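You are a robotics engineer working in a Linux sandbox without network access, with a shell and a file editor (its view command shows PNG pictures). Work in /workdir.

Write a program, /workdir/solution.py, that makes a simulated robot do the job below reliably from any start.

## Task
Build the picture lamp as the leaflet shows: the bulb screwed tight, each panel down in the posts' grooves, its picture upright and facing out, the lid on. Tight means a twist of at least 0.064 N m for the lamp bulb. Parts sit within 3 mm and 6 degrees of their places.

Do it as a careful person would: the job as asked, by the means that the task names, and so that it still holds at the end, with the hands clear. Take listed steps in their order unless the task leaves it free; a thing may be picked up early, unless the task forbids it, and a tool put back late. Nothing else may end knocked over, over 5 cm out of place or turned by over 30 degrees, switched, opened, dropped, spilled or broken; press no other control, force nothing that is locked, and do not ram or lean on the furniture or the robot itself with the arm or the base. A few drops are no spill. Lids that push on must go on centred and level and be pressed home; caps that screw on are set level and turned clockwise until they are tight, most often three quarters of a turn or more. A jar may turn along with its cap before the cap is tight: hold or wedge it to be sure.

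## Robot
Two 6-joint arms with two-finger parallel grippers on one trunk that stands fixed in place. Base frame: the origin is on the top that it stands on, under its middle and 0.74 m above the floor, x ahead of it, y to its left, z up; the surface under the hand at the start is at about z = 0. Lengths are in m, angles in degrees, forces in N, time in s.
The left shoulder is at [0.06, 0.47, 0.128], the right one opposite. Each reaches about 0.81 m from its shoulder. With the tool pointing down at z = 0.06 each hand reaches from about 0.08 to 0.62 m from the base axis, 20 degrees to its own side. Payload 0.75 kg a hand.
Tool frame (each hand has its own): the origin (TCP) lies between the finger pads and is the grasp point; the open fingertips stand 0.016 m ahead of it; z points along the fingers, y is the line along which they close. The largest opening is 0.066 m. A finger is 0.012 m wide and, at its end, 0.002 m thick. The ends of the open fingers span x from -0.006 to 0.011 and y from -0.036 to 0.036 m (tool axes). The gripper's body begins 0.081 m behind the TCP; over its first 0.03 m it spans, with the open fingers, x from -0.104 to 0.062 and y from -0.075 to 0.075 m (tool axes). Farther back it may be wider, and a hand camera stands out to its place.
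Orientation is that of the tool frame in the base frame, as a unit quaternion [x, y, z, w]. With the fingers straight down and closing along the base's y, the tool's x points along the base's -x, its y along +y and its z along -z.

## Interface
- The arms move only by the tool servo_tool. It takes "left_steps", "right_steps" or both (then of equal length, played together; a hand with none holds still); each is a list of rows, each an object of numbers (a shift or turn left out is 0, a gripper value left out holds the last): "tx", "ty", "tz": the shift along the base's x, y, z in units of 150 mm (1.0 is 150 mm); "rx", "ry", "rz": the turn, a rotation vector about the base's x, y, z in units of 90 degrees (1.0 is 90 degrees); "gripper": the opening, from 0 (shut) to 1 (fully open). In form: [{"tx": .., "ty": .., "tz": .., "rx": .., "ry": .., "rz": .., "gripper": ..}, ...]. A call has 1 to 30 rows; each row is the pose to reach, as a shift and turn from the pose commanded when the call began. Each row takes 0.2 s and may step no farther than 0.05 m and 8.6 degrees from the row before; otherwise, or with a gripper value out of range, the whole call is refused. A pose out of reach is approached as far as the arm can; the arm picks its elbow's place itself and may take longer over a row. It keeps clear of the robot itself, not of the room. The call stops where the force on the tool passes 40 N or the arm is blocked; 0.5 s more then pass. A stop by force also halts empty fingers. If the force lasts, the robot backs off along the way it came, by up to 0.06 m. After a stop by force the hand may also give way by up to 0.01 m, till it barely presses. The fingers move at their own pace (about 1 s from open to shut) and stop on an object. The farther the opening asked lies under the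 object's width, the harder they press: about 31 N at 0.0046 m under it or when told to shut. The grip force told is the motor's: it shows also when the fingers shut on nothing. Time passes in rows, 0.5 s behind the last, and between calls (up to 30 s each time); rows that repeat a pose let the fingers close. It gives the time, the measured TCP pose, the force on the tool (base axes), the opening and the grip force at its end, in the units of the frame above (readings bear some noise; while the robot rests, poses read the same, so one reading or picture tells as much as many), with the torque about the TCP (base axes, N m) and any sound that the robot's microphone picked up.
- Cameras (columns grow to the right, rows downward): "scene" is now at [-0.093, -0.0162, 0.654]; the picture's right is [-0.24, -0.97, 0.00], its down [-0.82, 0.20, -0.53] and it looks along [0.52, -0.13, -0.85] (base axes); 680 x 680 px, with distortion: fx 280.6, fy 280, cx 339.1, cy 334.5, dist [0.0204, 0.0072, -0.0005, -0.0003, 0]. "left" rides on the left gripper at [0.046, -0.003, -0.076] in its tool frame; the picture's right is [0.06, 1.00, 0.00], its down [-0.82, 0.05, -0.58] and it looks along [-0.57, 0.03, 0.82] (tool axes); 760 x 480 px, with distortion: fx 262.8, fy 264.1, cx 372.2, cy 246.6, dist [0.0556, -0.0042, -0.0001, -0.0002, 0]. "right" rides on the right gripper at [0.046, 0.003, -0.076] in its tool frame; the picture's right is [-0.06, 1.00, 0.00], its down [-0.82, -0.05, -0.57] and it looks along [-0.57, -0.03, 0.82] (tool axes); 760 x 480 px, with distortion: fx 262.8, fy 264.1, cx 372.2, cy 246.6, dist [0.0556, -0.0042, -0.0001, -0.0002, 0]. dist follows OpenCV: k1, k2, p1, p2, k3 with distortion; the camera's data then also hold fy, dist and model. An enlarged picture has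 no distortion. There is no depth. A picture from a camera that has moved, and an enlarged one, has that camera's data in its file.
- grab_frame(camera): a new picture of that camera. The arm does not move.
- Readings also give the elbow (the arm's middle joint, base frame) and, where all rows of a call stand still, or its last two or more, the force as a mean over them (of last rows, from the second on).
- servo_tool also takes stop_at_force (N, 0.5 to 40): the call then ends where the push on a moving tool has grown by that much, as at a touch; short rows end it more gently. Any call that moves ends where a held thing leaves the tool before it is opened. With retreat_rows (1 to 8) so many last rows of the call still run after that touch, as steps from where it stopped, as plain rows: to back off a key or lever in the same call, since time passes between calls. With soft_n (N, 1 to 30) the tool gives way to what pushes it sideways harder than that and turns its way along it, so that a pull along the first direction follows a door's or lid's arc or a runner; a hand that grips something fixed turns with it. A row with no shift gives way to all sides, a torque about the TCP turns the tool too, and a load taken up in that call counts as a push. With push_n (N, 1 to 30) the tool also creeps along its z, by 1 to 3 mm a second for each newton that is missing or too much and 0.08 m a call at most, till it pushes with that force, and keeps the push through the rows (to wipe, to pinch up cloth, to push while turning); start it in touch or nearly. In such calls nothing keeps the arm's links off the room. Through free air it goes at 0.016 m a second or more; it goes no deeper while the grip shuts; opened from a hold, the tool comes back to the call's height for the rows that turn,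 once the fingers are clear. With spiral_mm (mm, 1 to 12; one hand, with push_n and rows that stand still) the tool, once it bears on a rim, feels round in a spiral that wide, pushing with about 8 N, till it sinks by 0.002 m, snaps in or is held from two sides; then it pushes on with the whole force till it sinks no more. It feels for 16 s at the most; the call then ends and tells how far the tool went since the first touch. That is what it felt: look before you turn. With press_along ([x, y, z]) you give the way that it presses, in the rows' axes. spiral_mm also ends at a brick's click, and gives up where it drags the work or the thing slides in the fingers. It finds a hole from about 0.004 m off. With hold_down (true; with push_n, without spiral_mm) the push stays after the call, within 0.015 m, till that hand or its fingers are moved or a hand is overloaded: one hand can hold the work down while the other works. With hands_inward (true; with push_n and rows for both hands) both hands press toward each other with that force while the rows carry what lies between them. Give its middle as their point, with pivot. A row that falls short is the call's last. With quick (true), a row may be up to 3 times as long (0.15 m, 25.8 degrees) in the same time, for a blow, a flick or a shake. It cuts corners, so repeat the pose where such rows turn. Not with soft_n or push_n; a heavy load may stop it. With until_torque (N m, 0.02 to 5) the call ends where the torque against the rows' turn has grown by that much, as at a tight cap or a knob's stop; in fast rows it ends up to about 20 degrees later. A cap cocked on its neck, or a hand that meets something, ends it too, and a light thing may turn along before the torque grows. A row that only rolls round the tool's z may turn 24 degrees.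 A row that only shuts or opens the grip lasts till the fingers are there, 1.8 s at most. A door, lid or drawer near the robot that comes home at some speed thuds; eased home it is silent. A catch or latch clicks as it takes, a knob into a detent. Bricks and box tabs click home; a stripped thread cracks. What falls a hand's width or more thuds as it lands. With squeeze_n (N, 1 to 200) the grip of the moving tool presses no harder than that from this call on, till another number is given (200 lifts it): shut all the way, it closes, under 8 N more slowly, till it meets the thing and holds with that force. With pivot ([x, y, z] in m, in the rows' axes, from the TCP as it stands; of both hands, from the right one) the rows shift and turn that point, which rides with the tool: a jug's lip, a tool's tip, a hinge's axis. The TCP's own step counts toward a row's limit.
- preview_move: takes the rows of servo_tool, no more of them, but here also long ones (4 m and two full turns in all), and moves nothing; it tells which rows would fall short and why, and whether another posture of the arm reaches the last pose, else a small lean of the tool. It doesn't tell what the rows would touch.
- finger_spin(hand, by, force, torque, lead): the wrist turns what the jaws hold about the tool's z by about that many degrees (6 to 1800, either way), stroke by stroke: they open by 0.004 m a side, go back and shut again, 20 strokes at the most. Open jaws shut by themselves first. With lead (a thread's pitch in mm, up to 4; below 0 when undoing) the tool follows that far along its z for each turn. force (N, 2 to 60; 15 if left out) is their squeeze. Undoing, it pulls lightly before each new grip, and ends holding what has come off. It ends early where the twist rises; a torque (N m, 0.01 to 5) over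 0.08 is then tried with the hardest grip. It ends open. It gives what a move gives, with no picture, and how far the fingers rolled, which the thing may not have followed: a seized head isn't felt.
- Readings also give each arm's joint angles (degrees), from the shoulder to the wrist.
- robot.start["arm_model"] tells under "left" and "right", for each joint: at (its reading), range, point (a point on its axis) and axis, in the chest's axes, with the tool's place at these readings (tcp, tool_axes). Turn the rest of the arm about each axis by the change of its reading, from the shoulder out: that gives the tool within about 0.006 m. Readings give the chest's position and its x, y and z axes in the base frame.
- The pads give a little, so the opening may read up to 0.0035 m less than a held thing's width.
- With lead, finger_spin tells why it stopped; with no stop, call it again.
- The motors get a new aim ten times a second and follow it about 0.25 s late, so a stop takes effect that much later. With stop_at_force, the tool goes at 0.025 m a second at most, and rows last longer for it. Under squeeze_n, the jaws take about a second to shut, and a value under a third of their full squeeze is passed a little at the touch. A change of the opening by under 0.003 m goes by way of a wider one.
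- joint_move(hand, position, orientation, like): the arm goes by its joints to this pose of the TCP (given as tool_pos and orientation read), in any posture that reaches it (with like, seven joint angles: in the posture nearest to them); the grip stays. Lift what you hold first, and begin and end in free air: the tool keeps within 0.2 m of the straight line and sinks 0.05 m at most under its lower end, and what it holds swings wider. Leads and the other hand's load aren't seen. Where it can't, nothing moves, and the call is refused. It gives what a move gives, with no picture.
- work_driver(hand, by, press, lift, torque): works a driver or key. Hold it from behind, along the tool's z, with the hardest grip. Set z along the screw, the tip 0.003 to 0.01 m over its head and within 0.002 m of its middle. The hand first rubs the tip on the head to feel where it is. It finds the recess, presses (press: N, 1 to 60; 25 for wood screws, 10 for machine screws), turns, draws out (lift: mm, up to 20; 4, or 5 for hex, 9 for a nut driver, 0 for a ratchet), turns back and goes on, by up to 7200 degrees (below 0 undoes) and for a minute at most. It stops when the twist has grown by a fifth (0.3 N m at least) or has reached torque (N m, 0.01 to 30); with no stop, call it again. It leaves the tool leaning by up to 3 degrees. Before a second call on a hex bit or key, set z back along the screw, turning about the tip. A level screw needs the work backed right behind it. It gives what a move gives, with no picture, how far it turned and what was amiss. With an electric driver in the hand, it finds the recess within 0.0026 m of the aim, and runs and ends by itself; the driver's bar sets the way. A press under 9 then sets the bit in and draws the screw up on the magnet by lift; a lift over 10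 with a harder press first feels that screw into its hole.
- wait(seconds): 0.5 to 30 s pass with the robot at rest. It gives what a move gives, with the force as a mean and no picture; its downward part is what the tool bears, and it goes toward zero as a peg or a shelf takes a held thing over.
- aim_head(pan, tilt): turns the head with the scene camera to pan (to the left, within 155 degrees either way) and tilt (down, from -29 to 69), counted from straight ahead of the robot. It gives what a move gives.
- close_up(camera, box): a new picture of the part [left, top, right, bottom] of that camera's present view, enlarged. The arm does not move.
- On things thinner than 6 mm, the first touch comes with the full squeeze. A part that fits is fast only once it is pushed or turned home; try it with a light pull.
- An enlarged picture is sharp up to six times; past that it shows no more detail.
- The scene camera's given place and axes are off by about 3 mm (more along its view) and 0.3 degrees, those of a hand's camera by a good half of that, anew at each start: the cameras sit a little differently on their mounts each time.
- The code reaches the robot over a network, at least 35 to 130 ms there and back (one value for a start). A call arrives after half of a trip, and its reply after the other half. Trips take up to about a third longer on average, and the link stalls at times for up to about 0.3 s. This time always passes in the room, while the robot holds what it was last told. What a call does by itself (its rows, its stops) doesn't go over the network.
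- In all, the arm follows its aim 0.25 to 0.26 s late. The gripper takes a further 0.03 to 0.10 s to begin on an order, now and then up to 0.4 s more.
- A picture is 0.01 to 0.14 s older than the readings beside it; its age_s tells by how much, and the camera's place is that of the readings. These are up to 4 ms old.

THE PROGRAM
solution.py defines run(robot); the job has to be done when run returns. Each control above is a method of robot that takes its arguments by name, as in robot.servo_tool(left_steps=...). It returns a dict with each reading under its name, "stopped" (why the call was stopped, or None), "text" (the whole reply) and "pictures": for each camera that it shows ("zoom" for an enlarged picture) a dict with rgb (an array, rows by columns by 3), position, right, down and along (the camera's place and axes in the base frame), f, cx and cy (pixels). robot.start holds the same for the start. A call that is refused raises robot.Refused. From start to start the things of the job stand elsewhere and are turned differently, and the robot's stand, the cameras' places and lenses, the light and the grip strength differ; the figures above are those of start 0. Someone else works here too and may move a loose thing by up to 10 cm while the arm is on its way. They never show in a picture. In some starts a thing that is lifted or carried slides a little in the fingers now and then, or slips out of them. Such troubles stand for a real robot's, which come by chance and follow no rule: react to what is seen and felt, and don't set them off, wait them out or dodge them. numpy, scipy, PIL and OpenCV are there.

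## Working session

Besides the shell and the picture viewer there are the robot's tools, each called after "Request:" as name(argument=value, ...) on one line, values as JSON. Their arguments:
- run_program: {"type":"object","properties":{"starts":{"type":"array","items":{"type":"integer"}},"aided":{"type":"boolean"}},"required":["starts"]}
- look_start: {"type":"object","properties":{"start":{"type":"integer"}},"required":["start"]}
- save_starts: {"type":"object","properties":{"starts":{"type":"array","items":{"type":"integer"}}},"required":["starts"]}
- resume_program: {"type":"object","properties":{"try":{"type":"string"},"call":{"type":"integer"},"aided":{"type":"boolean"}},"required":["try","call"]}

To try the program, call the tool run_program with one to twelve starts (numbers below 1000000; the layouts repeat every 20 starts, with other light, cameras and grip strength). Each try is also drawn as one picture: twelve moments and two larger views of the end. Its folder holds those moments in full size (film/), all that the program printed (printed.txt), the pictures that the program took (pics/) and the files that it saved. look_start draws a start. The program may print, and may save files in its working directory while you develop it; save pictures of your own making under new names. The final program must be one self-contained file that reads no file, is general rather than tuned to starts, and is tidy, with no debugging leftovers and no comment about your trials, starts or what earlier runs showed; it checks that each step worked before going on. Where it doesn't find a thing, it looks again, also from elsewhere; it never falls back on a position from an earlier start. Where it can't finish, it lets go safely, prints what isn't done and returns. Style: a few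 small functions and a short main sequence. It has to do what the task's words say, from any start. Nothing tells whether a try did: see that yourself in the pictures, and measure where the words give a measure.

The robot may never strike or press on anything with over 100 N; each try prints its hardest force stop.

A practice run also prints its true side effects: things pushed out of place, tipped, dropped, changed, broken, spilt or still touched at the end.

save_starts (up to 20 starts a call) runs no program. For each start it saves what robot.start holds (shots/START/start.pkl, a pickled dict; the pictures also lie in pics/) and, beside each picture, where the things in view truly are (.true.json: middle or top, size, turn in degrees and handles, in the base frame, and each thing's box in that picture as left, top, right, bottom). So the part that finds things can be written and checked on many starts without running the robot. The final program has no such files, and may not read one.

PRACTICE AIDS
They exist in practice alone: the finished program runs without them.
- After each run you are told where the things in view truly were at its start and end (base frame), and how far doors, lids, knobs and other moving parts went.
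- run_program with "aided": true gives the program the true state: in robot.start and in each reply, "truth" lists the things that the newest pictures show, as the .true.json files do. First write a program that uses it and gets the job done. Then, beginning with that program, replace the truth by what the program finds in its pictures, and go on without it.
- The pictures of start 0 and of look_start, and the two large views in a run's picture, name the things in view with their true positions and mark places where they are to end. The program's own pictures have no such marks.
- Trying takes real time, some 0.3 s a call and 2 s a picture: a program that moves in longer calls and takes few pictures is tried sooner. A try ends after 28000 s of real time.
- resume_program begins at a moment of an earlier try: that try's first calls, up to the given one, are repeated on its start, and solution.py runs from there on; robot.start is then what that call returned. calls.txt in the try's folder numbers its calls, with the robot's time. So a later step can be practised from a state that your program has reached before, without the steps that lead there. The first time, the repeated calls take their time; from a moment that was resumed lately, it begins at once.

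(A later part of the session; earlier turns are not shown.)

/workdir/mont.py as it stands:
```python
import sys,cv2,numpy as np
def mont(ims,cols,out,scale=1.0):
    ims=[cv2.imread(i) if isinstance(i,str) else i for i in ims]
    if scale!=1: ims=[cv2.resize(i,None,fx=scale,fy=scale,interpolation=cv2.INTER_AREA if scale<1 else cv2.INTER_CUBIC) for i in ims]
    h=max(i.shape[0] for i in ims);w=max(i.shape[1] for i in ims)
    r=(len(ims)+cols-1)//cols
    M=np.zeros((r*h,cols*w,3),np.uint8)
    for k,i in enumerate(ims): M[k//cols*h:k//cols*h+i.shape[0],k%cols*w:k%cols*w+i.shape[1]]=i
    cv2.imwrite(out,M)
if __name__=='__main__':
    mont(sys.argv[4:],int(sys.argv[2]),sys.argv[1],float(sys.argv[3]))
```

View /workdir/v/a.png

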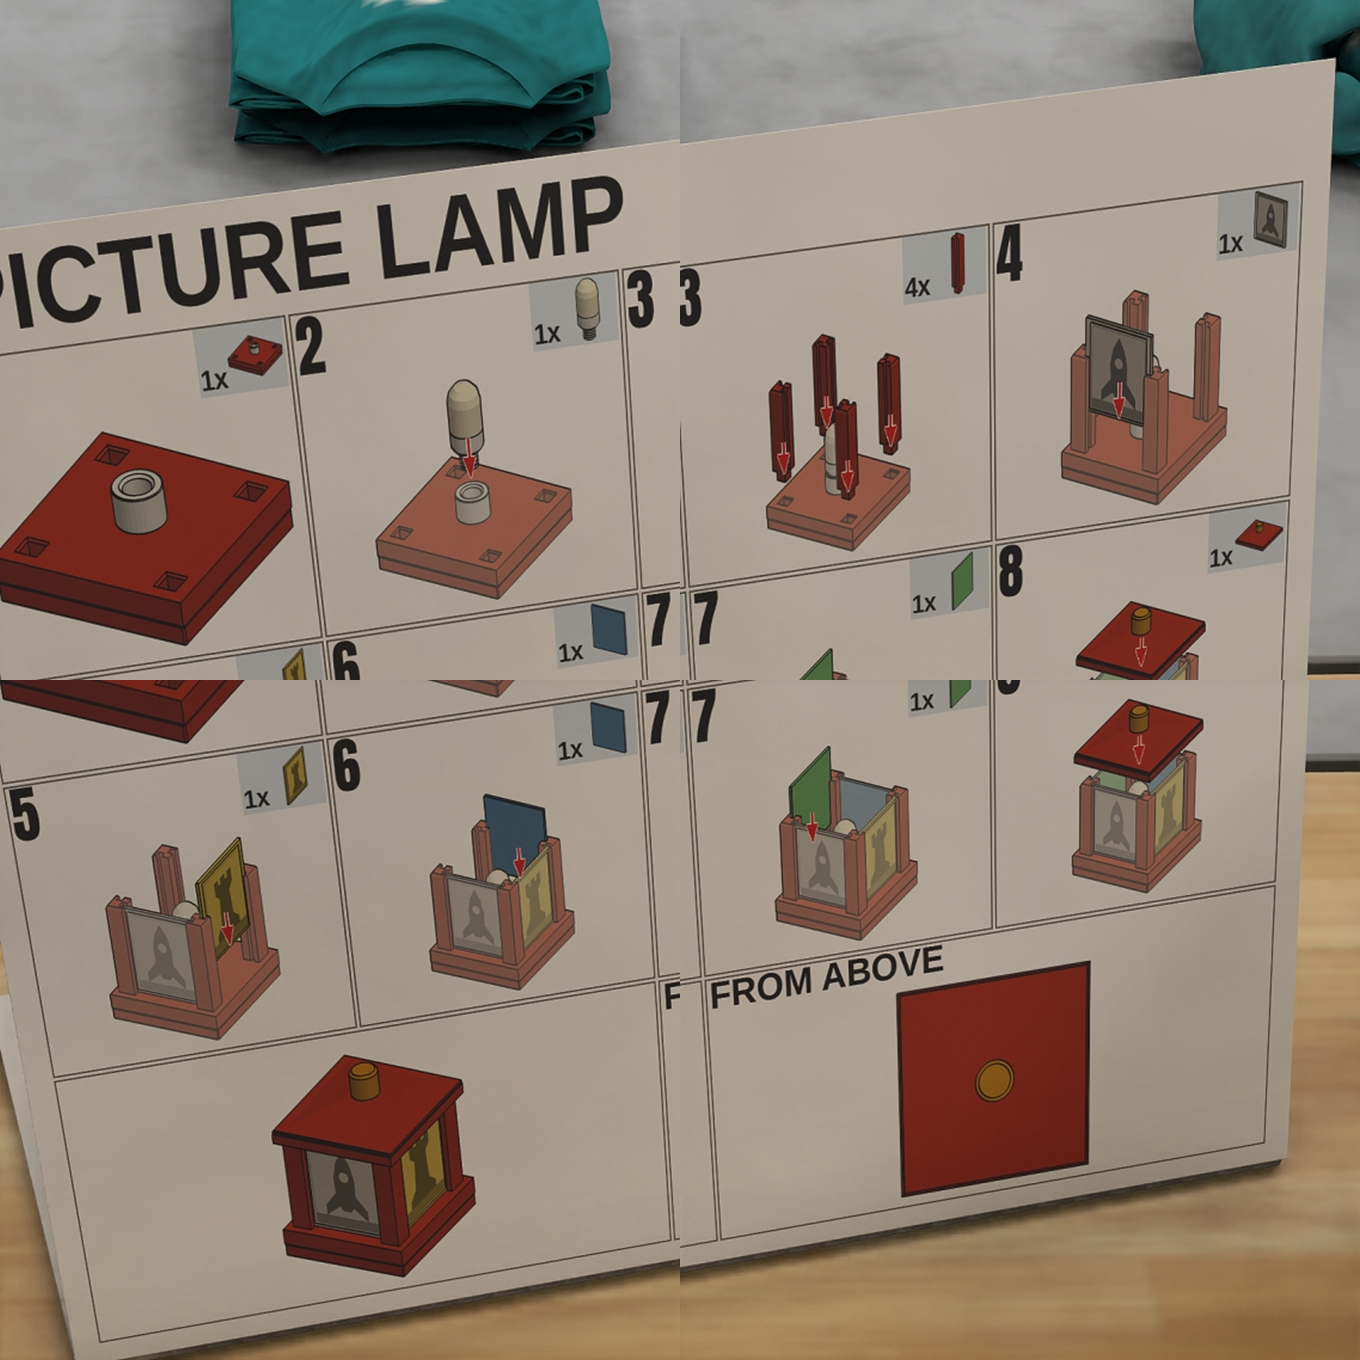

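View /workdir/v/b.png

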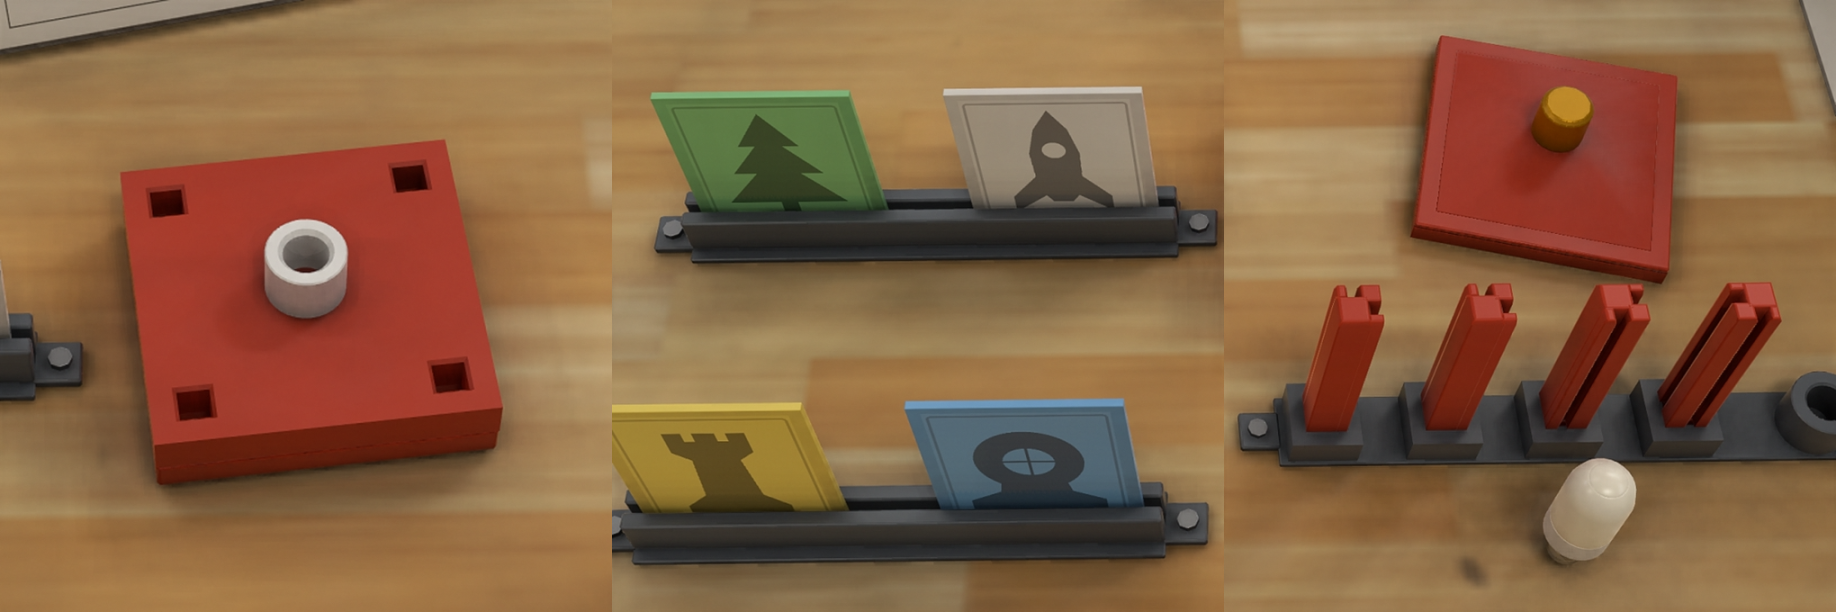

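```bash
cd /workdir; mkdir -p dev; cat > dev/x.py <<'E'
# development helpers for exploration runs
import numpy as np, pickle, os, time
from scipy.spatial.transform import Rotation as Rot
np.set_printoptions(precision=4,suppress=True,linewidth=200)
class Log:
    def __init__(s,robot):
        s.r=robot; s.start=robot.start; s.Refused=robot.Refused; s.f=open('log.pkl','wb'); s.n=0
        s.put('start',{},robot.start,0)
    def put(s,name,kw,o,dt):
        o=dict(o); o['pictures']={c:{k:v for k,v in p.items() if k!='rgb'} for c,p in o.get('pictures',{}).items()}
        pickle.dump((s.n,name,kw,o,dt),s.f); s.f.flush()
    def __getattr__(s,name):
        def f(**kw):
            t=time.time(); o=getattr(s.r,name)(**kw); s.n+=1; s.put(name,kw,o,time.time()-t); return o
        return f
def down(yaw,pitch=0,roll=0):
    return Rot.from_euler('z',yaw,degrees=True).as_matrix()@np.diag([-1.,1,-1])@Rot.from_euler('yx',[pitch,roll],degrees=True).as_matrix()
class X:
    def __init__(s,robot):
        s.r=Log(robot); s.o=robot.start
        s.cmd={h:s.pose(h) for h in('left','right')}
    def pose(s,h): return np.array(s.o[h+'_tool_pos']),Rot.from_quat(s.o[h+'_orientation']).as_matrix()
    def rel(s,h,d,rv=(0,0,0),g=None,step=.03,hold=0,n=None,**kw):
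        d=np.array(d,float); rv=np.array(rv,float)
        N=n or max(1,int(np.ceil(max(np.linalg.norm(d)/step,np.degrees(np.linalg.norm(rv))/8))))
        if N>30-hold:
            s.rel(h,d/2,rv/2,g,step,0,**kw); return s.rel(h,d/2,rv/2,g,step,hold,**kw)
        rows=[]
        for i in list(range(1,N+1))+[N]*hold:
            a=d*i/N/.15; b=rv*i/N/(np.pi/2)
            r=dict(tx=a[0],ty=a[1],tz=a[2],rx=b[0],ry=b[1],rz=b[2])
            if g is not None: r['gripper']=g
            rows.append({k:float(v) for k,v in r.items()})
        s.o=s.r.servo_tool(**{h+'_steps':rows},**kw)
        p,R=s.cmd[h]; s.cmd[h]=(p+d,Rot.from_rotvec(rv).as_matrix()@R)
        if s.o['stopped']: print('STOP',s.o['stopped'])
        return s.o
    def go(s,h,p,R=None,**kw):
        p0,R0=s.cmd[h]
        if R is None: R=R0
        return s.rel(h,np.array(p)-p0,Rot.from_matrix(R@R0.T).as_rotvec(),**kw)
    def show(s,h,tag=''):
        p,R=s.pose(h); c,C=s.cmd[h]
        print(s.r.n,tag,'t',s.o['clock'],'p',p,'err',np.round((p-c)*1e3,1),np.round(np.degrees(Rot.from_matrix(R@C.T).as_rotvec()),2),'F',s.o[h+'_force'],'T',s.o[h+'_torque'],'gap',s.o[h+'_finger_gap'],s.o[h+'_finger_force'],'q',s.o[h+'_joint angles'])
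E
cat > solution.py <<'E'
import sys; sys.path.insert(0,'/workdir/dev')
from x import *
def run(robot):
    x=X(robot); r=x.r; h='right'
    x.go('left',[.33,.42,.3],down(0))
    print(r.preview_move(right_steps=[dict(tx=.2)])['text'])
    o=r.preview_move(right_steps=[dict(tx=.2),dict(tx=5),dict(rz=3.5)]); print(o['text'],[k for k in o])
    x.go(h,[.36,-.02,.15],down(0)); x.show(h)
    r.grab_frame(camera='right'); r.grab_frame(camera='scene'); r.close_up(camera='scene',box=[260,160,440,340])
    for ax in range(3):
        for sgn,k in((1,7),(-1,10)):
            for i in range(k):
                d=np.zeros(3); d[ax]=sgn*.0015
                x.rel(h,d); x.show(h,'xyz'[ax]+str(sgn))
            r.grab_frame(camera='right')
    x.o=r.wait(seconds=5); x.show(h,'wait')
E
```

```text
(no output)
```

Request:
run_program(starts=[1], aided=true)

```text
start 1: the program ran to its end; ended at 50 s after 65 calls; force stops 0; side effects: none; picture: runs/004_start1/film.png
truly, at the start (base frame, m): lamp base middle [0.382, -0.02, 0.022], turned -83.0 degrees; corner post middle [0.24, -0.132, 0.053], turned 90.0 degrees; corner post middle [0.24, -0.179, 0.053], turned 90.0 degrees; corner post middle [0.24, -0.226, 0.053], turned 0.0 degrees; corner post middle [0.24, -0.273, 0.053], turned -90.0 degrees; white picture panel middle [0.371, 0.11, 0.044], turned -90.0 degrees; yellow picture panel middle [0.241, 0.215, 0.044], turned -90.0 degrees; blue picture panel middle [0.241, 0.11, 0.044], turned -90.0 degrees; green picture panel middle [0.371, 0.215, 0.044], turned -90.0 degrees; lamp lid middle [0.373, -0.245, 0.021], turned -14.0 degrees; lamp bulb middle [0.188, -0.221, 0.033], turned 29.0 degrees; leaflet middle [0.642, -0.095, 0.133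], turned -77.0 degrees; wiring chart middle [0.47, -0.446, 0.098], turned 0.0 degrees; sun gear middle [0.32, 0.445, 0.028], turned -90.0 degrees; gearbox crank middle [0.41, 0.45, 0.016], turned -20.0 degrees
truly, at the end (base frame, m): lamp base middle [0.382, -0.02, 0.022], turned -83.0 degrees; corner post middle [0.24, -0.132, 0.053], turned 90.0 degrees; corner post middle [0.24, -0.179, 0.053], turned 90.0 degrees; corner post middle [0.24, -0.226, 0.053], turned 0.0 degrees; corner post middle [0.24, -0.273, 0.053], turned -90.0 degrees; white picture panel middle [0.371, 0.11, 0.044], turned -90.0 degrees; yellow picture panel middle [0.241, 0.215, 0.044], turned -90.0 degrees; blue picture panel middle [0.241, 0.11, 0.044], turned -90.0 degrees; green picture panel middle [0.371, 0.215, 0.044], turned -90.0 degrees; lamp lid middle [0.373, -0.245, 0.021], turned -14.0 degrees; lamp bulb middle [0.188, -0.221, 0.033], turned 29.0 degrees; sun gear middle [0.32, 0.445, 0.028], turned -90.0 degrees; leaflet middle [0.642, -0.095, 0.133], turned -77.0 degrees; gearbox crank middle [0.41, 0.45, 0.016], turned -20.0 degrees; planet gear middle [0.298, 0.509, 0.009], turned -68.0 degrees; middle carrier middle [0.383, 0.532, 0.02], turned -70.0 degrees
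T [0.24, -0.13, -0.04] gap 0.0661 0.1 q [56.6, 40.2, 0.0, 46.2, 0.0, 95.4, 56.6]
51 z1 t 36.4 p [ 0.3535 -0.0259  0.1397] err [ -2.   -1.4 -19.3] [-1.49  0.92 -0.11] F [-0.9, -1.1, -4.9] T [0.24, -0.13, -0.03] gap 0.0661 0.1 q [56.6, 40.2, 0.0, 45.9, 0.0, 95.7, 56.6]
52 z1 t 37.1 p [ 0.3535 -0.0258  0.1423] err [ -2.   -1.3 -18.2] [-1.38  0.92 -0.11] F [-2.4, -4.5, -5.7] T [0.24, -0.17, -0.03] gap 0.0661 0.2 q [56.6, 40.2, 0.0, 45.4, 0.0, 96.1, 56.6]
54 z-1 t 38.0 p [ 0.3535 -0.0259  0.1427] err [ -2.   -1.4 -16.3] [-1.38  0.8  -0.11] F [2.9, 4.2, -0.8] T [-0.03, 0.02, 0.0] gap 0.0661 0.0 q [56.6, 40.1, 0.0, 45.4, 0.0, 96.1, 56.6]
55 z-1 t 38.7 p [ 0.3538 -0.0255  0.1428] err [ -1.7  -1.  -14.7] [-1.26  0.8  -0.11] F [8.2, 11.8, 2.2] T [-0.22, 0.22, -0.06] gap 0.0661 0.0 q [56.6, 40.1, 0.0, 45.4, 0.0, 96.0, 56.6]
56 z-1 t 39.5 p [ 0.3539 -0.0253  0.1419] err [ -1.6  -0.8 -14.1] [-1.15  0.69 -0.11] F [11.0, 16.2, 4.7] T [-0.27, 0.18, -0.03] gap 0.0661 0.1 q [56.5, 40.1, 0.0, 45.7, 0.0, 95.6, 56.6]
57 z-1 t 40.2 p [ 0.3543 -0.0249  0.1414] err [ -1.2  -0.4 -13.1] [-1.03  0.57 -0.11] F [9.9, 16.6, 4.9] T [-0.25, 0.16, -0.05] gap 0.0661 0.1 q [56.5, 40.0, 0.0, 45.8, 0.0, 95.4, 56.6]
58 z-1 t 41.0 p [ 0.3545 -0.0249  0.1404] err [ -1.   -0.4 -12.6] [-1.03  0.57 -0.11] F [9.9, 15.5, 4.3] T [-0.21, 0.19, -0.02] gap 0.0661 0.0 q [56.5, 40.0, 0.0, 46.0, 0.0, 95.1, 56.6]
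59 z-1 t 41.7 p [ 0.3541 -0.0255  0.1375] err [ -1.4  -1.  -14. ] [-1.15  0.69 -0.11] F [9.9, 15.0, 3.5] T [-0.25, 0.16, 0.01] gap 0.0661 0.0 q [56.5, 40.0, 0.0, 46.7, 0.0, 94.7, 56.6]
60 z-1 t 42.5 p [ 0.3541 -0.0255  0.136 ] err [ -1.4  -1.  -14. ] [-1.15  0.69 -0.11] F [10.5, 16.0, 3.9] T [-0.22, 0.14, -0.04] gap 0.0661 0.0 q [56.5, 39.9, 0.0, 47.0, 0.0, 94.4, 56.6]
61 z-1 t 43.2 p [ 0.3541 -0.0254  0.1341] err [ -1.4  -0.9 -14.4] [-1.15  0.69 -0.11] F [11.0, 15.7, 4.3] T [-0.24, 0.16, -0.07] gap 0.0661 0.1 q [56.5, 39.9, 0.0, 47.5, 0.0, 94.0, 56.6]
62 z-1 t 44.0 p [ 0.3541 -0.0255  0.1322] err [ -1.4  -1.  -14.8] [-1.15  0.69 -0.11] F [10.8, 16.0, 4.0] T [-0.25, 0.16, 0.04] gap 0.0661 0.0 q [56.5, 39.9, 0.0, 47.9, 0.0, 93.6, 56.6]
63 z-1 t 44.7 p [ 0.3539 -0.0256  0.1313] err [ -1.6  -1.1 -14.2] [-1.15  0.69 -0.11] F [10.5, 16.7, 4.7] T [-0.24, 0.16, -0.03] gap 0.0661 0.1 q [56.5, 39.8, 0.0, 48.1, 0.0, 93.4, 56.6]
65 wait t 50.3 p [ 0.3539 -0.026   0.1318] err [ -1.6  -1.5 -13.7] [-1.15  0.69 -0.11] F [6.6, 8.4, 1.9] T [-0.21, 0.12, 0.0] gap 0.0661 0.1 q [56.5, 39.7, 0.0, 48.3, 0.0, 93.3, 56.6]
```

```bash
cd /workdir; head -48 runs/004_start1/printed.txt | sed 's/gap.*q/q/; s/ t [0-9.]* / /; s/T \[[^]]*\]//'| cut -c1-400; P=runs/004_start1/pics; ls $P | grep png | tr '\n' ' '; python3 mont.py v/a.png 3 .9 $P/005_right.png $P/006_scene.png $P/007_zoom.png
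cat > dev/rl.py <<'E'
import pickle,json,cv2,numpy as np,glob
def readlog(d):
    f=open(d+'/log.pkl','rb'); L=[]
    while True:
        try: L.append(pickle.load(f))
        except EOFError: return L
def pic(path):
    p=json.load(open(path[:-4]+'.json'))
    for k in('position','right','down','along','dist'):
        if k in p: p[k]=np.array(p[k],float)
    p['rgb']=cv2.imread(path)[:,:,::-1].copy(); return p
E
python3 -c "
import sys; sys.path.insert(0,'dev')
from rl import *
print([(n,round(dt,2)) for i,n,k,o,dt in readlog('runs/004_start1')[:16]])"
```

```text
every row is in reach
right hand would fall short: row 2, 3 (row 2: joint 5 at its end (1 is at the shoulder); short by 0.618 m and 0.0 degrees; another posture of the arm reaches the last pose) ['stopped', 'text', 'right hand would fall short', 'truth', 'pictures']
4  p [ 0.3582 -0.024   0.15  ] err [-1.8 -4.   0. ] [-0.34  0.23  0.11] F [-10.8, -16.7, -6.2]  q [56.2, 40.2, 0.0, 43.8, 0.0, 96.3, 56.1]
8 x1 p [ 0.3589 -0.0222  0.1496] err [-2.6 -2.2 -0.4] [-0.23  0.11  0.11] F [-11.9, -17.4, -6.2]  q [56.3, 40.7, 0.0, 43.0, 0.0, 96.6, 56.2]
9 x1 p [ 0.3595 -0.0222  0.1494] err [-3.5 -2.2 -0.6] [-0.23  0.11  0.  ] F [-11.9, -17.4, -5.3]  q [56.2, 41.0, 0.0, 42.6, 0.0, 96.8, 56.2]
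10 x1 p [ 0.3616 -0.0216  0.1493] err [-2.9 -1.6 -0.7] [-0.23  0.11 -0.11] F [-12.8, -16.3, -6.6]  q [56.1, 41.5, 0.0, 41.7, 0.0, 97.1, 56.1]
11 x1 p [ 0.3626 -0.0214  0.1492] err [-3.4 -1.4 -0.8] [-0.23  0.11  0.  ] F [-11.6, -16.4, -6.9]  q [56.0, 41.8, 0.0, 41.2, 0.0, 97.3, 56.0]
12 x1 p [ 0.3641 -0.0213  0.1489] err [-3.4 -1.3 -1.1] [-0.23  0.11 -0.11] F [-12.3, -17.1, -6.3]  q [55.9, 42.1, 0.0, 40.6, 0.0, 97.5, 55.9]
13 x1 p [ 0.3659 -0.0212  0.1491] err [-3.1 -1.2 -0.9] [-0.23  0.11 -0.11] F [-11.6, -17.1, -6.0]  q [55.7, 42.4, 0.0, 40.0, 0.0, 97.8, 55.8]
14 x1 p [ 0.3675 -0.0207  0.1489] err [-3.  -0.7 -1.1] [-0.23  0.11 -0.11] F [-9.7, -14.6, -5.0]  q [55.6, 43.1, 0.0, 38.9, 0.0, 98.3, 55.6]
16 x-1 p [ 0.3675 -0.0208  0.1488] err [-1.5 -0.8 -1.2] [-0.23  0.11 -0.11] F [2.9, 4.3, 3.4]  q [55.6, 43.0, 0.0, 39.0, 0.0, 98.3, 55.6]
17 x-1 p [ 0.3669 -0.022   0.1467] err [-0.6 -2.  -3.3] [-0.57  0.34 -0.11] F [7.0, 9.6, 4.9]  q [55.6, 43.0, 0.0, 39.4, 0.0, 98.2, 55.6]
18 x-1 p [ 0.3659 -0.0219  0.1392] err [ -0.1  -1.9 -10.8] [-0.8   0.46  0.  ] F [10.1, 14.1, 4.5]  q [55.7, 42.9, 0.0, 41.1, 0.0, 97.0, 55.7]
19 x-1 p [ 0.3648 -0.0221  0.1364] err [  0.3  -2.1 -13.6] [-1.03  0.69 -0.11] F [11.1, 15.1, 4.4]  q [55.8, 42.8, 0.0, 41.7, 0.0, 96.7, 55.8]
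20 x-1 p [ 0.3636 -0.0212  0.1362] err [  0.6  -1.2 -13.8] [-1.03  0.69  0.  ] F [9.9, 14.5, 3.6]  q [55.9, 42.8, 0.0, 41.8, 0.0, 96.7, 55.9]
21 x-1 p [ 0.362  -0.022   0.1317] err [  0.5  -2.  -18.3] [-1.49  0.92 -0.11] F [13.5, 18.8, 3.6]  q [56.0, 42.7, 0.0, 42.9, 0.0, 96.2, 56.0]
22 x-1 p [ 0.3605 -0.0214  0.1314] err [  0.5  -1.4 -18.6] [-1.49  0.92  0.  ] F [13.1, 18.5, 3.4]  q [56.2, 42.6, 0.0, 43.1, 0.0, 96.1, 56.2]
23 x-1 p [ 0.3592 -0.0217  0.132 ] err [  0.7  -1.7 -18. ] [-1.38  0.92  0.  ] F [13.4, 18.4, 3.6]  q [56.3, 42.3, 0.0, 43.5, 0.0, 95.9, 56.2]
24 x-1 p [ 0.357  -0.0218  0.1318] err [  0.   -1.8 -18.2] [-1.38  0.92  0.  ] F [12.2, 19.5, 4.1]  q [56.5, 41.8, 0.0, 44.5, 0.0, 95.4, 56.4]
25 x-1 p [ 0.3556 -0.0219  0.1313] err [  0.1  -1.9 -18.7] [-1.49  0.92  0.  ] F [13.0, 18.4, 3.4]  q [56.6, 41.5, 0.0, 45.0, 0.0, 95.2, 56.5]
27 y1 p [ 0.3547 -0.021   0.1315] err [ -0.8  -2.5 -18.5] [-1.49  0.92  0.  ] F [-1.2, -3.1, -4.6]  q [56.8, 41.6, 0.0, 45.0, 0.0, 95.2, 56.7]
28 y1 p [ 0.3553 -0.0192  0.1366] err [ -0.2  -2.2 -13.4] [-0.92  0.46  0.  ] F [-4.3, -8.3, -4.6]  q [56.8, 41.6, 0.0, 44.0, 0.0, 95.5, 56.7]
29 y1 p [ 0.3551 -0.0179  0.1391] err [ -0.4  -2.4 -10.9] [-0.69  0.34  0.  ] F [-5.8, -11.2, -5.7]  q [56.9, 41.6, 0.0, 43.5, 0.0, 95.8, 56.8]
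30 y1 p [ 0.355  -0.017   0.1425] err [-0.5 -3.  -7.5] [-0.46  0.23  0.  ] F [-7.8, -12.4, -6.2]  q [56.9, 41.6, 0.0, 42.7, 0.0, 96.2, 56.9]
31 y1 p [ 0.3549 -0.0152  0.1471] err [-0.6 -2.7 -2.9] [-0.   -0.11 -0.  ] F [-10.2, -16.7, -6.0]  q [57.0, 41.7, 0.0, 41.7, 0.0, 96.6, 57.0]
32 y1 p [ 0.355  -0.0145  0.1489] err [-0.5 -3.5 -1.1] [ 0.11 -0.11  0.  ] F [-11.2, -17.8, -6.3]  q [57.1, 41.9, 0.0, 41.0, 0.0, 97.0, 57.1]
33 y1 p [ 0.3551 -0.0123  0.1489] err [-0.4 -2.8 -1.1] [ 0.23 -0.23  0.  ] F [-11.5, -17.0, -6.4]  q [57.2, 42.5, 0.0, 39.9, 0.0, 97.4, 57.2]
35 y-1 p [ 0.3551 -0.0123  0.1488] err [-0.4 -1.3 -1.2] [ 0.23 -0.23  0.  ] F [4.7, 5.7, 4.7]  q [57.2, 42.5, 0.0, 40.0, 0.0, 97.4, 57.2]
36 y-1 p [ 0.3545 -0.0133  0.1456] err [-1.  -0.8 -4.4] [-0.23  0.11  0.  ] F [6.0, 9.9, 4.9]  q [57.2, 42.4, 0.0, 40.7, 0.0, 97.1, 57.2]
37 y-1 p [ 0.3537 -0.0149  0.1406] err [-1.8 -0.9 -9.4] [-0.69  0.46  0.  ] F [8.2, 14.2, 5.3]  q [57.2, 42.4, 0.0, 41.8, 0.0, 96.7, 57.2]
38 y-1 p [ 0.3529 -0.0155  0.137 ] err [ -2.6  -0.  -13. ] [-1.03  0.57  0.  ] F [11.1, 15.9, 4.6]  q [57.2, 42.3, 0.0, 42.5, 0.0, 96.3, 57.2]
39 y-1 p [ 0.3535 -0.0174  0.133 ] err [ -2.   -0.4 -17. ] [-1.26  0.8  -0.11] F [11.4, 17.3, 4.3]  q [57.1, 42.3, 0.0, 43.4, 0.0, 95.9, 57.1]
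40 y-1 p [ 0.3531 -0.018   0.1319] err [ -2.4   0.5 -18.1] [-1.38  0.92 -0.11] F [11.9, 19.0, 4.4]  q [57.1, 42.1, 0.0, 43.9, 0.0, 95.7, 57.1]
41 y-1 p [ 0.353  -0.0203  0.131 ] err [ -2.5  -0.3 -19. ] [-1.49  0.92 -0.11] F [12.0, 19.8, 4.7]  q [56.9, 41.5, 0.0, 45.2, 0.0, 95.1, 57.0]
42 y-1 p [ 0.3533 -0.0219  0.1318] err [ -2.2  -0.4 -18.2] [-1.49  0.92 -0.11] F [11.7, 17.5, 4.3]  q [56.8, 41.1, 0.0, 45.8, 0.0, 94.9, 56.8]
43 y-1 p [ 0.3528 -0.023   0.1318] err [ -2.7  -0.  -18.2] [-1.49  0.92 -0.11] F [11.7, 18.6, 3.8]  q [56.8, 40.7, 0.0, 46.4, 0.0, 94.6, 56.8]
44 y-1 p [ 0.3532 -0.0249  0.1319] err [ -2.3  -0.4 -18.1] [-1.49  0.92 -0.11] F [11.3, 18.4, 4.4]  q [56.6, 40.3, 0.0, 47.3, 0.0, 94.2, 56.7]
46 z1 p [ 0.3534 -0.0251  0.1321] err [ -2.1  -0.6 -19.4] [-1.38  0.92 -0.11] F [3.6, 7.6, -1.9]  q [56.6, 40.2, 0.0, 47.3, 0.0, 94.2, 56.6]
47 z1 p [ 0.3532 -0.0256  0.1324] err [ -2.3  -1.1 -20.6] [-1.6   1.03 -0.11] F [1.4, 2.0, -3.7]  q [56.6, 40.2, 0.0, 47.2, 0.0, 94.4, 56.6]
48 z1 p [ 0.3531 -0.0256  0.1349] err [ -2.4  -1.1 -19.6] [-1.49  0.92 -0.11] F [-3.1, -4.6, -6.4]  q [56.6, 40.2, 0.0, 46.7, 0.0, 94.9, 56.6]
49 z1 p [ 0.3536 -0.0255  0.1364] err [ -1.9  -1.  -19.6] [-1.49  0.92 -0.11] F [-3.1, -3.6, -6.4]  q [56.6, 40.2, 0.0, 46.5, 0.0, 95.1, 56.6]
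50 z1 p [ 0.3535 -0.026   0.1381] err [ -2.   -1.5 -19.4] [-1.49  0.92 -0.11] F [-2.7, -3.6, -5.9]  q [56.6, 40.2, 0.0, 46.2, 0.0, 95.4, 56.6]
51 z1 p [ 0.3535 -0.0259  0.1397] err [ -2.   -1.4 -19.3] [-1.49  0.92 -0.11] F [-0.9, -1.1, -4.9]  q [56.6, 40.2, 0.0, 45.9, 0.0, 95.7, 56.6]
52 z1 p [ 0.3535 -0.0258  0.1423] err [ -2.   -1.3 -18.2] [-1.38  0.92 -0.11] F [-2.4, -4.5, -5.7]  q [56.6, 40.2, 0.0, 45.4, 0.0, 96.1, 56.6]
54 z-1 p [ 0.3535 -0.0259  0.1427] err [ -2.   -1.4 -16.3] [-1.38  0.8  -0.11] F [2.9, 4.2, -0.8]  q [56.6, 40.1, 0.0, 45.4, 0.0, 96.1, 56.6]
55 z-1 p [ 0.3538 -0.0255  0.1428] err [ -1.7  -1.  -14.7] [-1.26  0.8  -0.11] F [8.2, 11.8, 2.2]  q [56.6, 40.1, 0.0, 45.4, 0.0, 96.0, 56.6]
56 z-1 p [ 0.3539 -0.0253  0.1419] err [ -1.6  -0.8 -14.1] [-1.15  0.69 -0.11] F [11.0, 16.2, 4.7]  q [56.5, 40.1, 0.0, 45.7, 0.0, 95.6, 56.6]
57 z-1 p [ 0.3543 -0.0249  0.1414] err [ -1.2  -0.4 -13.1] [-1.03  0.57 -0.11] F [9.9, 16.6, 4.9]  q [56.5, 40.0, 0.0, 45.8, 0.0, 95.4, 56.6]
000_left.png 000_right.png 000_scene.png 006_right.png 007_scene.png 008_zoom.png 017_right.png 029_right.png 038_right.png 050_right.png 059_right.png 072_right.png [('start', 0), ('servo_tool', 1.39), ('preview_move', 0.12), ('preview_move', 0.57), ('servo_tool', 1.06), ('grab_frame', 1.61), ('grab_frame', 1.2), ('close_up', 0.92), ('servo_tool', 0.49), ('servo_tool', 0.5), ('servo_tool', 0.45), ('servo_tool', 0.44), ('servo_tool', 0.44), ('servo_tool', 0.43), ('servo_tool', 0.5), ('grab_frame', 1.55)][ WARN:0@0.011] global loadsave.cpp:275 findDecoder imread_('runs/004_start1/pics/005_right.png'): can't open/read file: check file path/integrity
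[ WARN:0@0.011] global loadsave.cpp:275 findDecoder imread_('runs/004_start1/pics/006_scene.png'): can't open/read file: check file path/integrity
[ WARN:0@0.011] global loadsave.cpp:275 findDecoder imread_('runs/004_start1/pics/007_zoom.png'): can't open/read file: check file path/integrity
Traceback (most recent call last):
  File "/workdir/mont.py", line 11, in <module>
    mont(sys.argv[4:],int(sys.argv[2]),sys.argv[1],float(sys.argv[3]))
    ~~~~^^^^^^^^^^^^^^^^^^^^^^^^^^^^^^^^^^^^^^^^^^^^^^^^^^^^^^^^^^^^^^
  File "/workdir/mont.py", line 4, in mont
    if scale!=1: ims=[cv2.resize(i,None,fx=scale,fy=scale,interpolation=cv2.INTER_AREA if scale<1 else cv2.INTER_CUBIC) for i in ims]
                      ~~~~~~~~~~^^^^^^^^^^^^^^^^^^^^^^^^^^^^^^^^^^^^^^^^^^^^^^^^^^^^^^^^^^^^^^^^^^^^^^^^^^^^^^^^^^^^^^^
cv2.error: OpenCV(4.12.0) /io/opencv/modules/imgproc/src/resize.cpp:4208: error: (-215:Assertion failed) !ssize.empty() in function 'resize'
```

View /workdir/v/a.png

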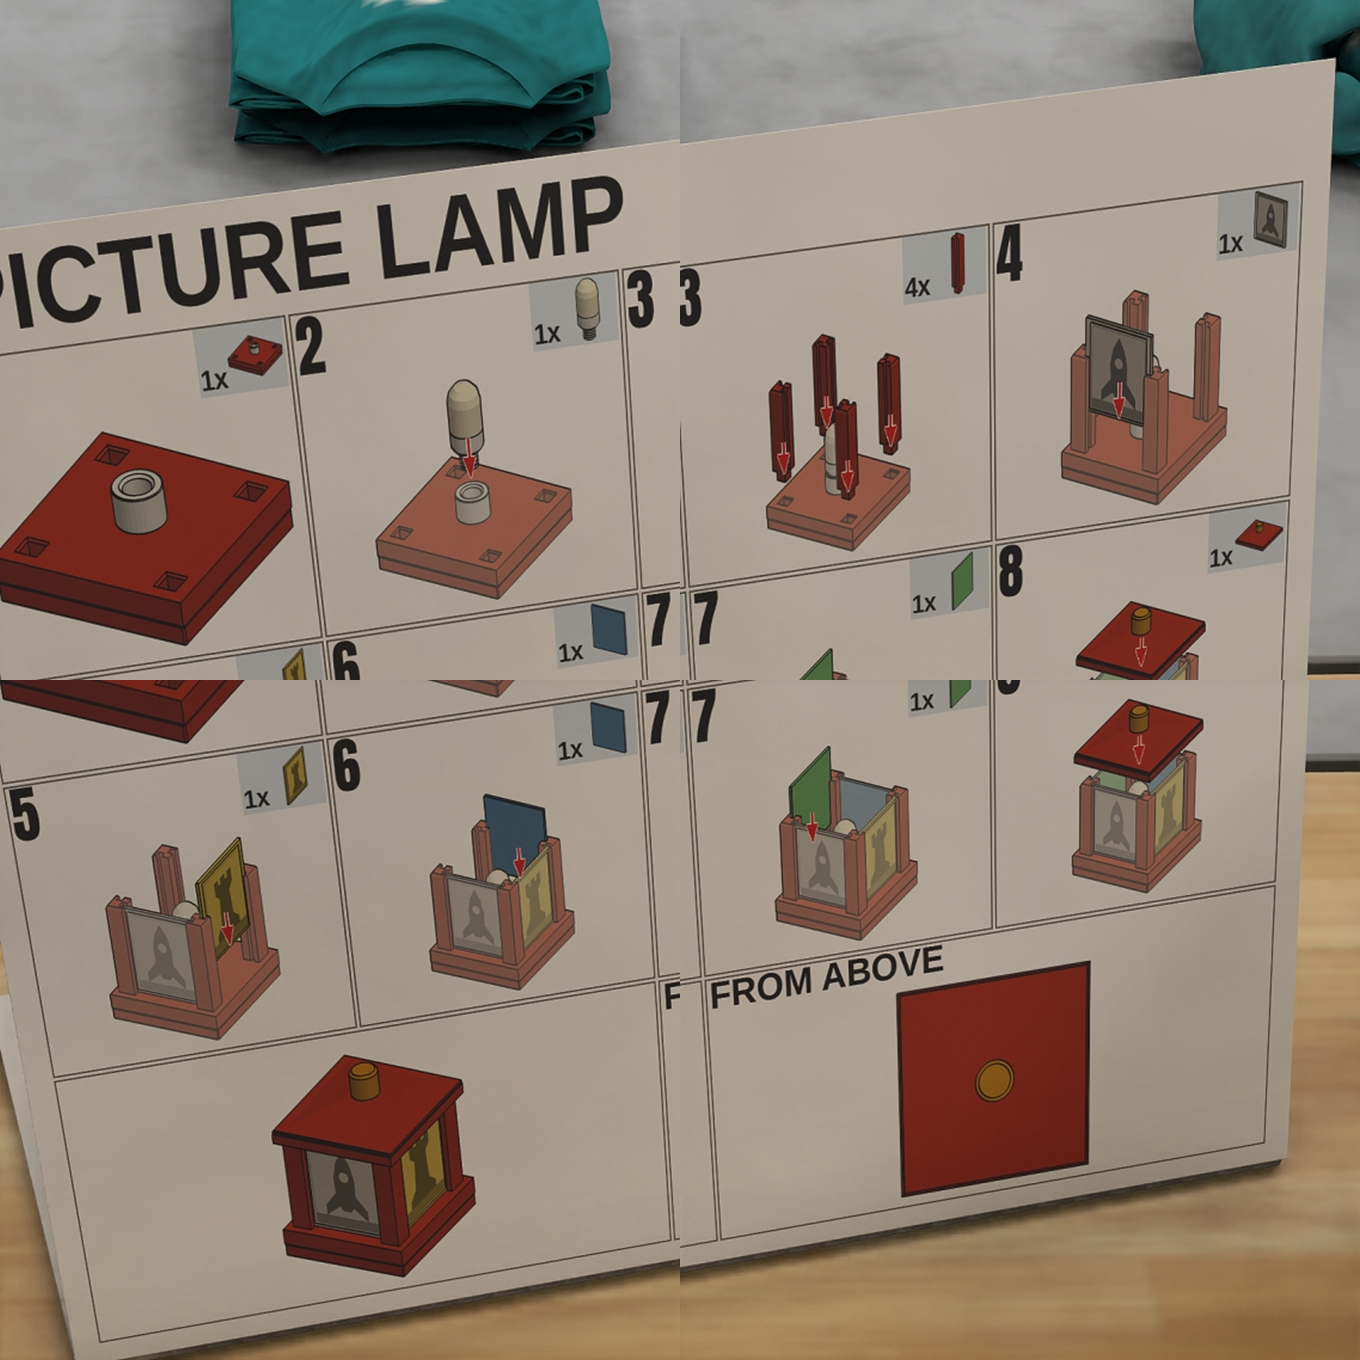

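```bash
cd /workdir; cat > dev/kin.py <<'E'
import numpy as np
from scipy.spatial.transform import Rotation as Rot
def rv(v): return Rot.from_rotvec(v).as_matrix()
J6=[0,1,3,4,5,6]
class Kin:
    def __init__(s,m,chest):
        s.at=np.radians(m['at'])[J6]; s.rng=np.radians(m['range'])[J6]
        s.pt=np.array(m['point'])[J6]+chest; a=np.array(m['axis'])[J6]; s.ax=a/np.linalg.norm(a,axis=1)[:,None]
        s.tcp=np.array(m['tcp'])+chest; s.R=Rot.from_matrix(np.array(m['tool_axes']).T).as_matrix()
    def fk(s,q,jac=False):
        R=np.eye(3); t=np.zeros(3); A=[];P=[]
        for i in range(6):
            A.append(R@s.ax[i]); P.append(R@s.pt[i]+t)
            r=rv(s.ax[i]*(q[i]-s.at[i])); t=t+R@(s.pt[i]-r@s.pt[i]); R=R@r
        p=R@s.tcp+t
        if jac:
            A=np.array(A);P=np.array(P)
            return p,R@s.R,np.vstack([np.cross(A,p-P).T,A.T]),P
        return p,R@s.R
    def ik(s,p,R,q):
        q=q.copy()
        for i in range(50):
            a,B,J,_=s.fk(q,True); e=np.r_[p-a,Rot.from_matrix(R@B.T).as_rotvec()]
            if abs(e).max()<1e-7: break
            d=np.linalg.solve(J.T@J+1e-7*np.eye(6),J.T@e); q+=d*min(1,.3/abs(d).max())
        return q
E
cat > t.py <<'E'
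import sys; sys.path.insert(0,'dev')
from rl import *; from kin import *
np.set_printoptions(precision=2,suppress=True,linewidth=200)
for s in range(0,20,3):
  d=pickle.load(open(f'shots/{s}/start.pkl','rb'))
  for h in('left','right'):
    m=d['arm_model'][h]; P=np.array(m['point']); k=Kin(m,np.array([0,0,.128]))
    print(s,h,np.round([np.linalg.norm(P[3]-P[1]),np.linalg.norm(P[5]-P[3]),np.linalg.norm(m['tcp']-P[5])],4).tolist(),(k.tcp-d[h+'_tool_pos'])*1e3,np.degrees(Rot.from_matrix(k.R@Rot.from_quat(d[h+'_orientation']).as_matrix().T).as_rotvec()),k.fk(np.radians([0,0,90,0,90,0]),True)[3][[2,4]].ravel()*1e3,k.fk(np.radians([0,0,90,0,90,0]))[0]*1e3, np.degrees(Rot.from_matrix(k.fk(np.radians([0,0,90,0,90,0]))[1]@np.diag([-1,1,-1])).as_rotvec()))
L=readlog('runs/004_start1'); h='right'
k=Kin(L[0][3]['arm_model'][h],np.array([0,0,.128]))
for i,n,kw,o,dt in L[:60:6]:
    if h+'_tool_pos' in o:
        q=np.radians(o[h+'_joint angles'])[J6]; p,R=k.fk(q); Rr=Rot.from_quat(o[h+'_orientation']).as_matrix()
        print(i,(p-o[h+'_tool_pos'])*1e3,np.degrees(Rot.from_matrix(R@Rr.T).as_rotvec()),np.degrees(k.ik(np.array(o[h+'_tool_pos']),Rr,q)-q))
E
python3 t.py; P=runs/004_start1/pics; python3 mont.py v/a.png 3 .8 $P/006_right.png $P/007_scene.png $P/008_zoom.png
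```

```text
0 left [0.3058, 0.3001, 0.1997] [0.1 0.1 0. ] [0.01 0.01 0.06] [119.53 469.96 427.98 419.6  469.97 427.95] [419.64 470.06 228.22] [-0.   -0.04  0.05]
0 right [0.3059, 0.3001, 0.1998] [0.2 0.1 0.1] [ 0.01 -0.06  0.05] [ 119.53 -470.01  428.01  419.59 -469.97  428.09] [ 419.68 -469.97  228.28] [ 0.   -0.05 -0.05]
3 left [0.3059, 0.3001, 0.1998] [0.1 0.  0.1] [ 0.06 -0.05 -0.02] [119.47 470.   428.04 419.57 470.04 428.  ] [419.64 469.95 228.19] [ 0.   -0.05  0.05]
3 right [0.3058, 0.3, 0.1997] [-0.1  0.1  0. ] [-0.04 -0.04 -0.03] [ 119.53 -470.02  428.    419.53 -470.06  428.04] [ 419.59 -469.97  228.33] [ 0.   -0.05 -0.05]
6 left [0.3059, 0.3, 0.1997] [0. 0. 0.] [-0.06  0.05 -0.02] [119.57 469.95 428.05 419.58 470.   428.04] [419.62 470.01 228.33] [-0.   -0.05  0.05]
6 right [0.3059, 0.3, 0.1997] [ 0.1 -0.1  0. ] [ 0.05  0.04 -0.04] [ 119.55 -469.97  428.03  419.53 -469.99  428.05] [ 419.61 -469.98  228.34] [-0.   -0.04 -0.04]
9 left [0.3058, 0.3, 0.1997] [ 0.1  0.  -0.1] [-0.02  0.03  0.  ] [119.58 470.06 427.99 419.57 470.03 427.96] [419.65 469.99 228.24] [-0.   -0.04  0.04]
9 right [0.3059, 0.3, 0.1997] [-0.1  0.1 -0.2] [ 0.04  0.09 -0.03] [ 119.49 -470.01  428.01  419.52 -470.08  428.01] [ 419.62 -470.01  228.29] [ 0.   -0.04 -0.05]
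12 left [0.3058, 0.3, 0.1997] [ 0.  -0.1  0.2] [ 0.01 -0.    0.04] [119.49 469.98 428.   419.5  470.01 427.99] [419.6  470.03 228.27] [ 0.   -0.04  0.04]
12 right [0.3059, 0.3, 0.1998] [0. 0. 0.] [-0.02 -0.02 -0.03] [ 119.56 -469.97  428.    419.59 -469.96  428.1 ] [ 419.72 -469.96  228.29] [ 0.   -0.06 -0.04]
15 left [0.3058, 0.3001, 0.1998] [0.  0.1 0. ] [ 0.1   0.04 -0.04] [119.5  470.   427.98 419.58 470.   428.05] [419.58 470.04 228.24] [-0.   -0.04  0.04]
15 right [0.3058, 0.3, 0.1997] [ 0.  -0.1 -0.1] [-0.09  0.01 -0.04] [ 119.56 -470.03  427.99  419.54 -469.98  428.08] [ 419.62 -470.03  228.36] [-0.01 -0.05 -0.04]
18 left [0.3059, 0.3, 0.1997] [ 0.   0.  -0.1] [-0.01 -0.1   0.02] [119.56 470.04 428.08 419.53 470.03 428.03] [419.57 470.03 228.32] [ 0.01 -0.04  0.04]
18 right [0.3058, 0.3, 0.1997] [0.1 0.  0. ] [-0.09 -0.02 -0.  ] [ 119.5  -470.02  427.98  419.54 -469.99  428.04] [ 419.65 -469.96  228.32] [ 0.   -0.05 -0.05]
0 [-0.16  0.19  0.29] [ 0.   -0.01  0.04] [-0.04 -0.02  0.09  0.   -0.06  0.  ]
12 [-0.11  0.29  0.24] [ 0.07 -0.05  0.07] [-0.03  0.03 -0.01  0.    0.06  0.04]
18 [-0.04  0.26 -0.24] [-0.02  0.06 -0.05] [-0.01 -0.13  0.19 -0.04 -0.11 -0.06]
24 [-0.14  0.3  -0.06] [-0.04 -0.02  0.06] [-0.05 -0.08  0.13  0.04 -0.07  0.01]
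30 [ 0.18 -0.19  0.45] [ 0.04 -0.   -0.05] [ 0.04  0.05 -0.01 -0.02 -0.   -0.01]
36 [-0.11  0.09  0.17] [ 0.06 -0.05 -0.05] [-0.02  0.1  -0.14  0.01  0.13 -0.06]
42 [-0.12 -0.08 -0.21] [-0.01  0.02  0.07] [-0.    0.02 -0.08 -0.01  0.04  0.07]
48 [0.01 0.11 0.47] [-0.01  0.03  0.07] [-0.   -0.07  0.21 -0.02 -0.16  0.07]
54 [-0.46  0.31  0.38] [0.04 0.03 0.07] [-0.04  0.01  0.06 -0.05 -0.05  0.02]
```

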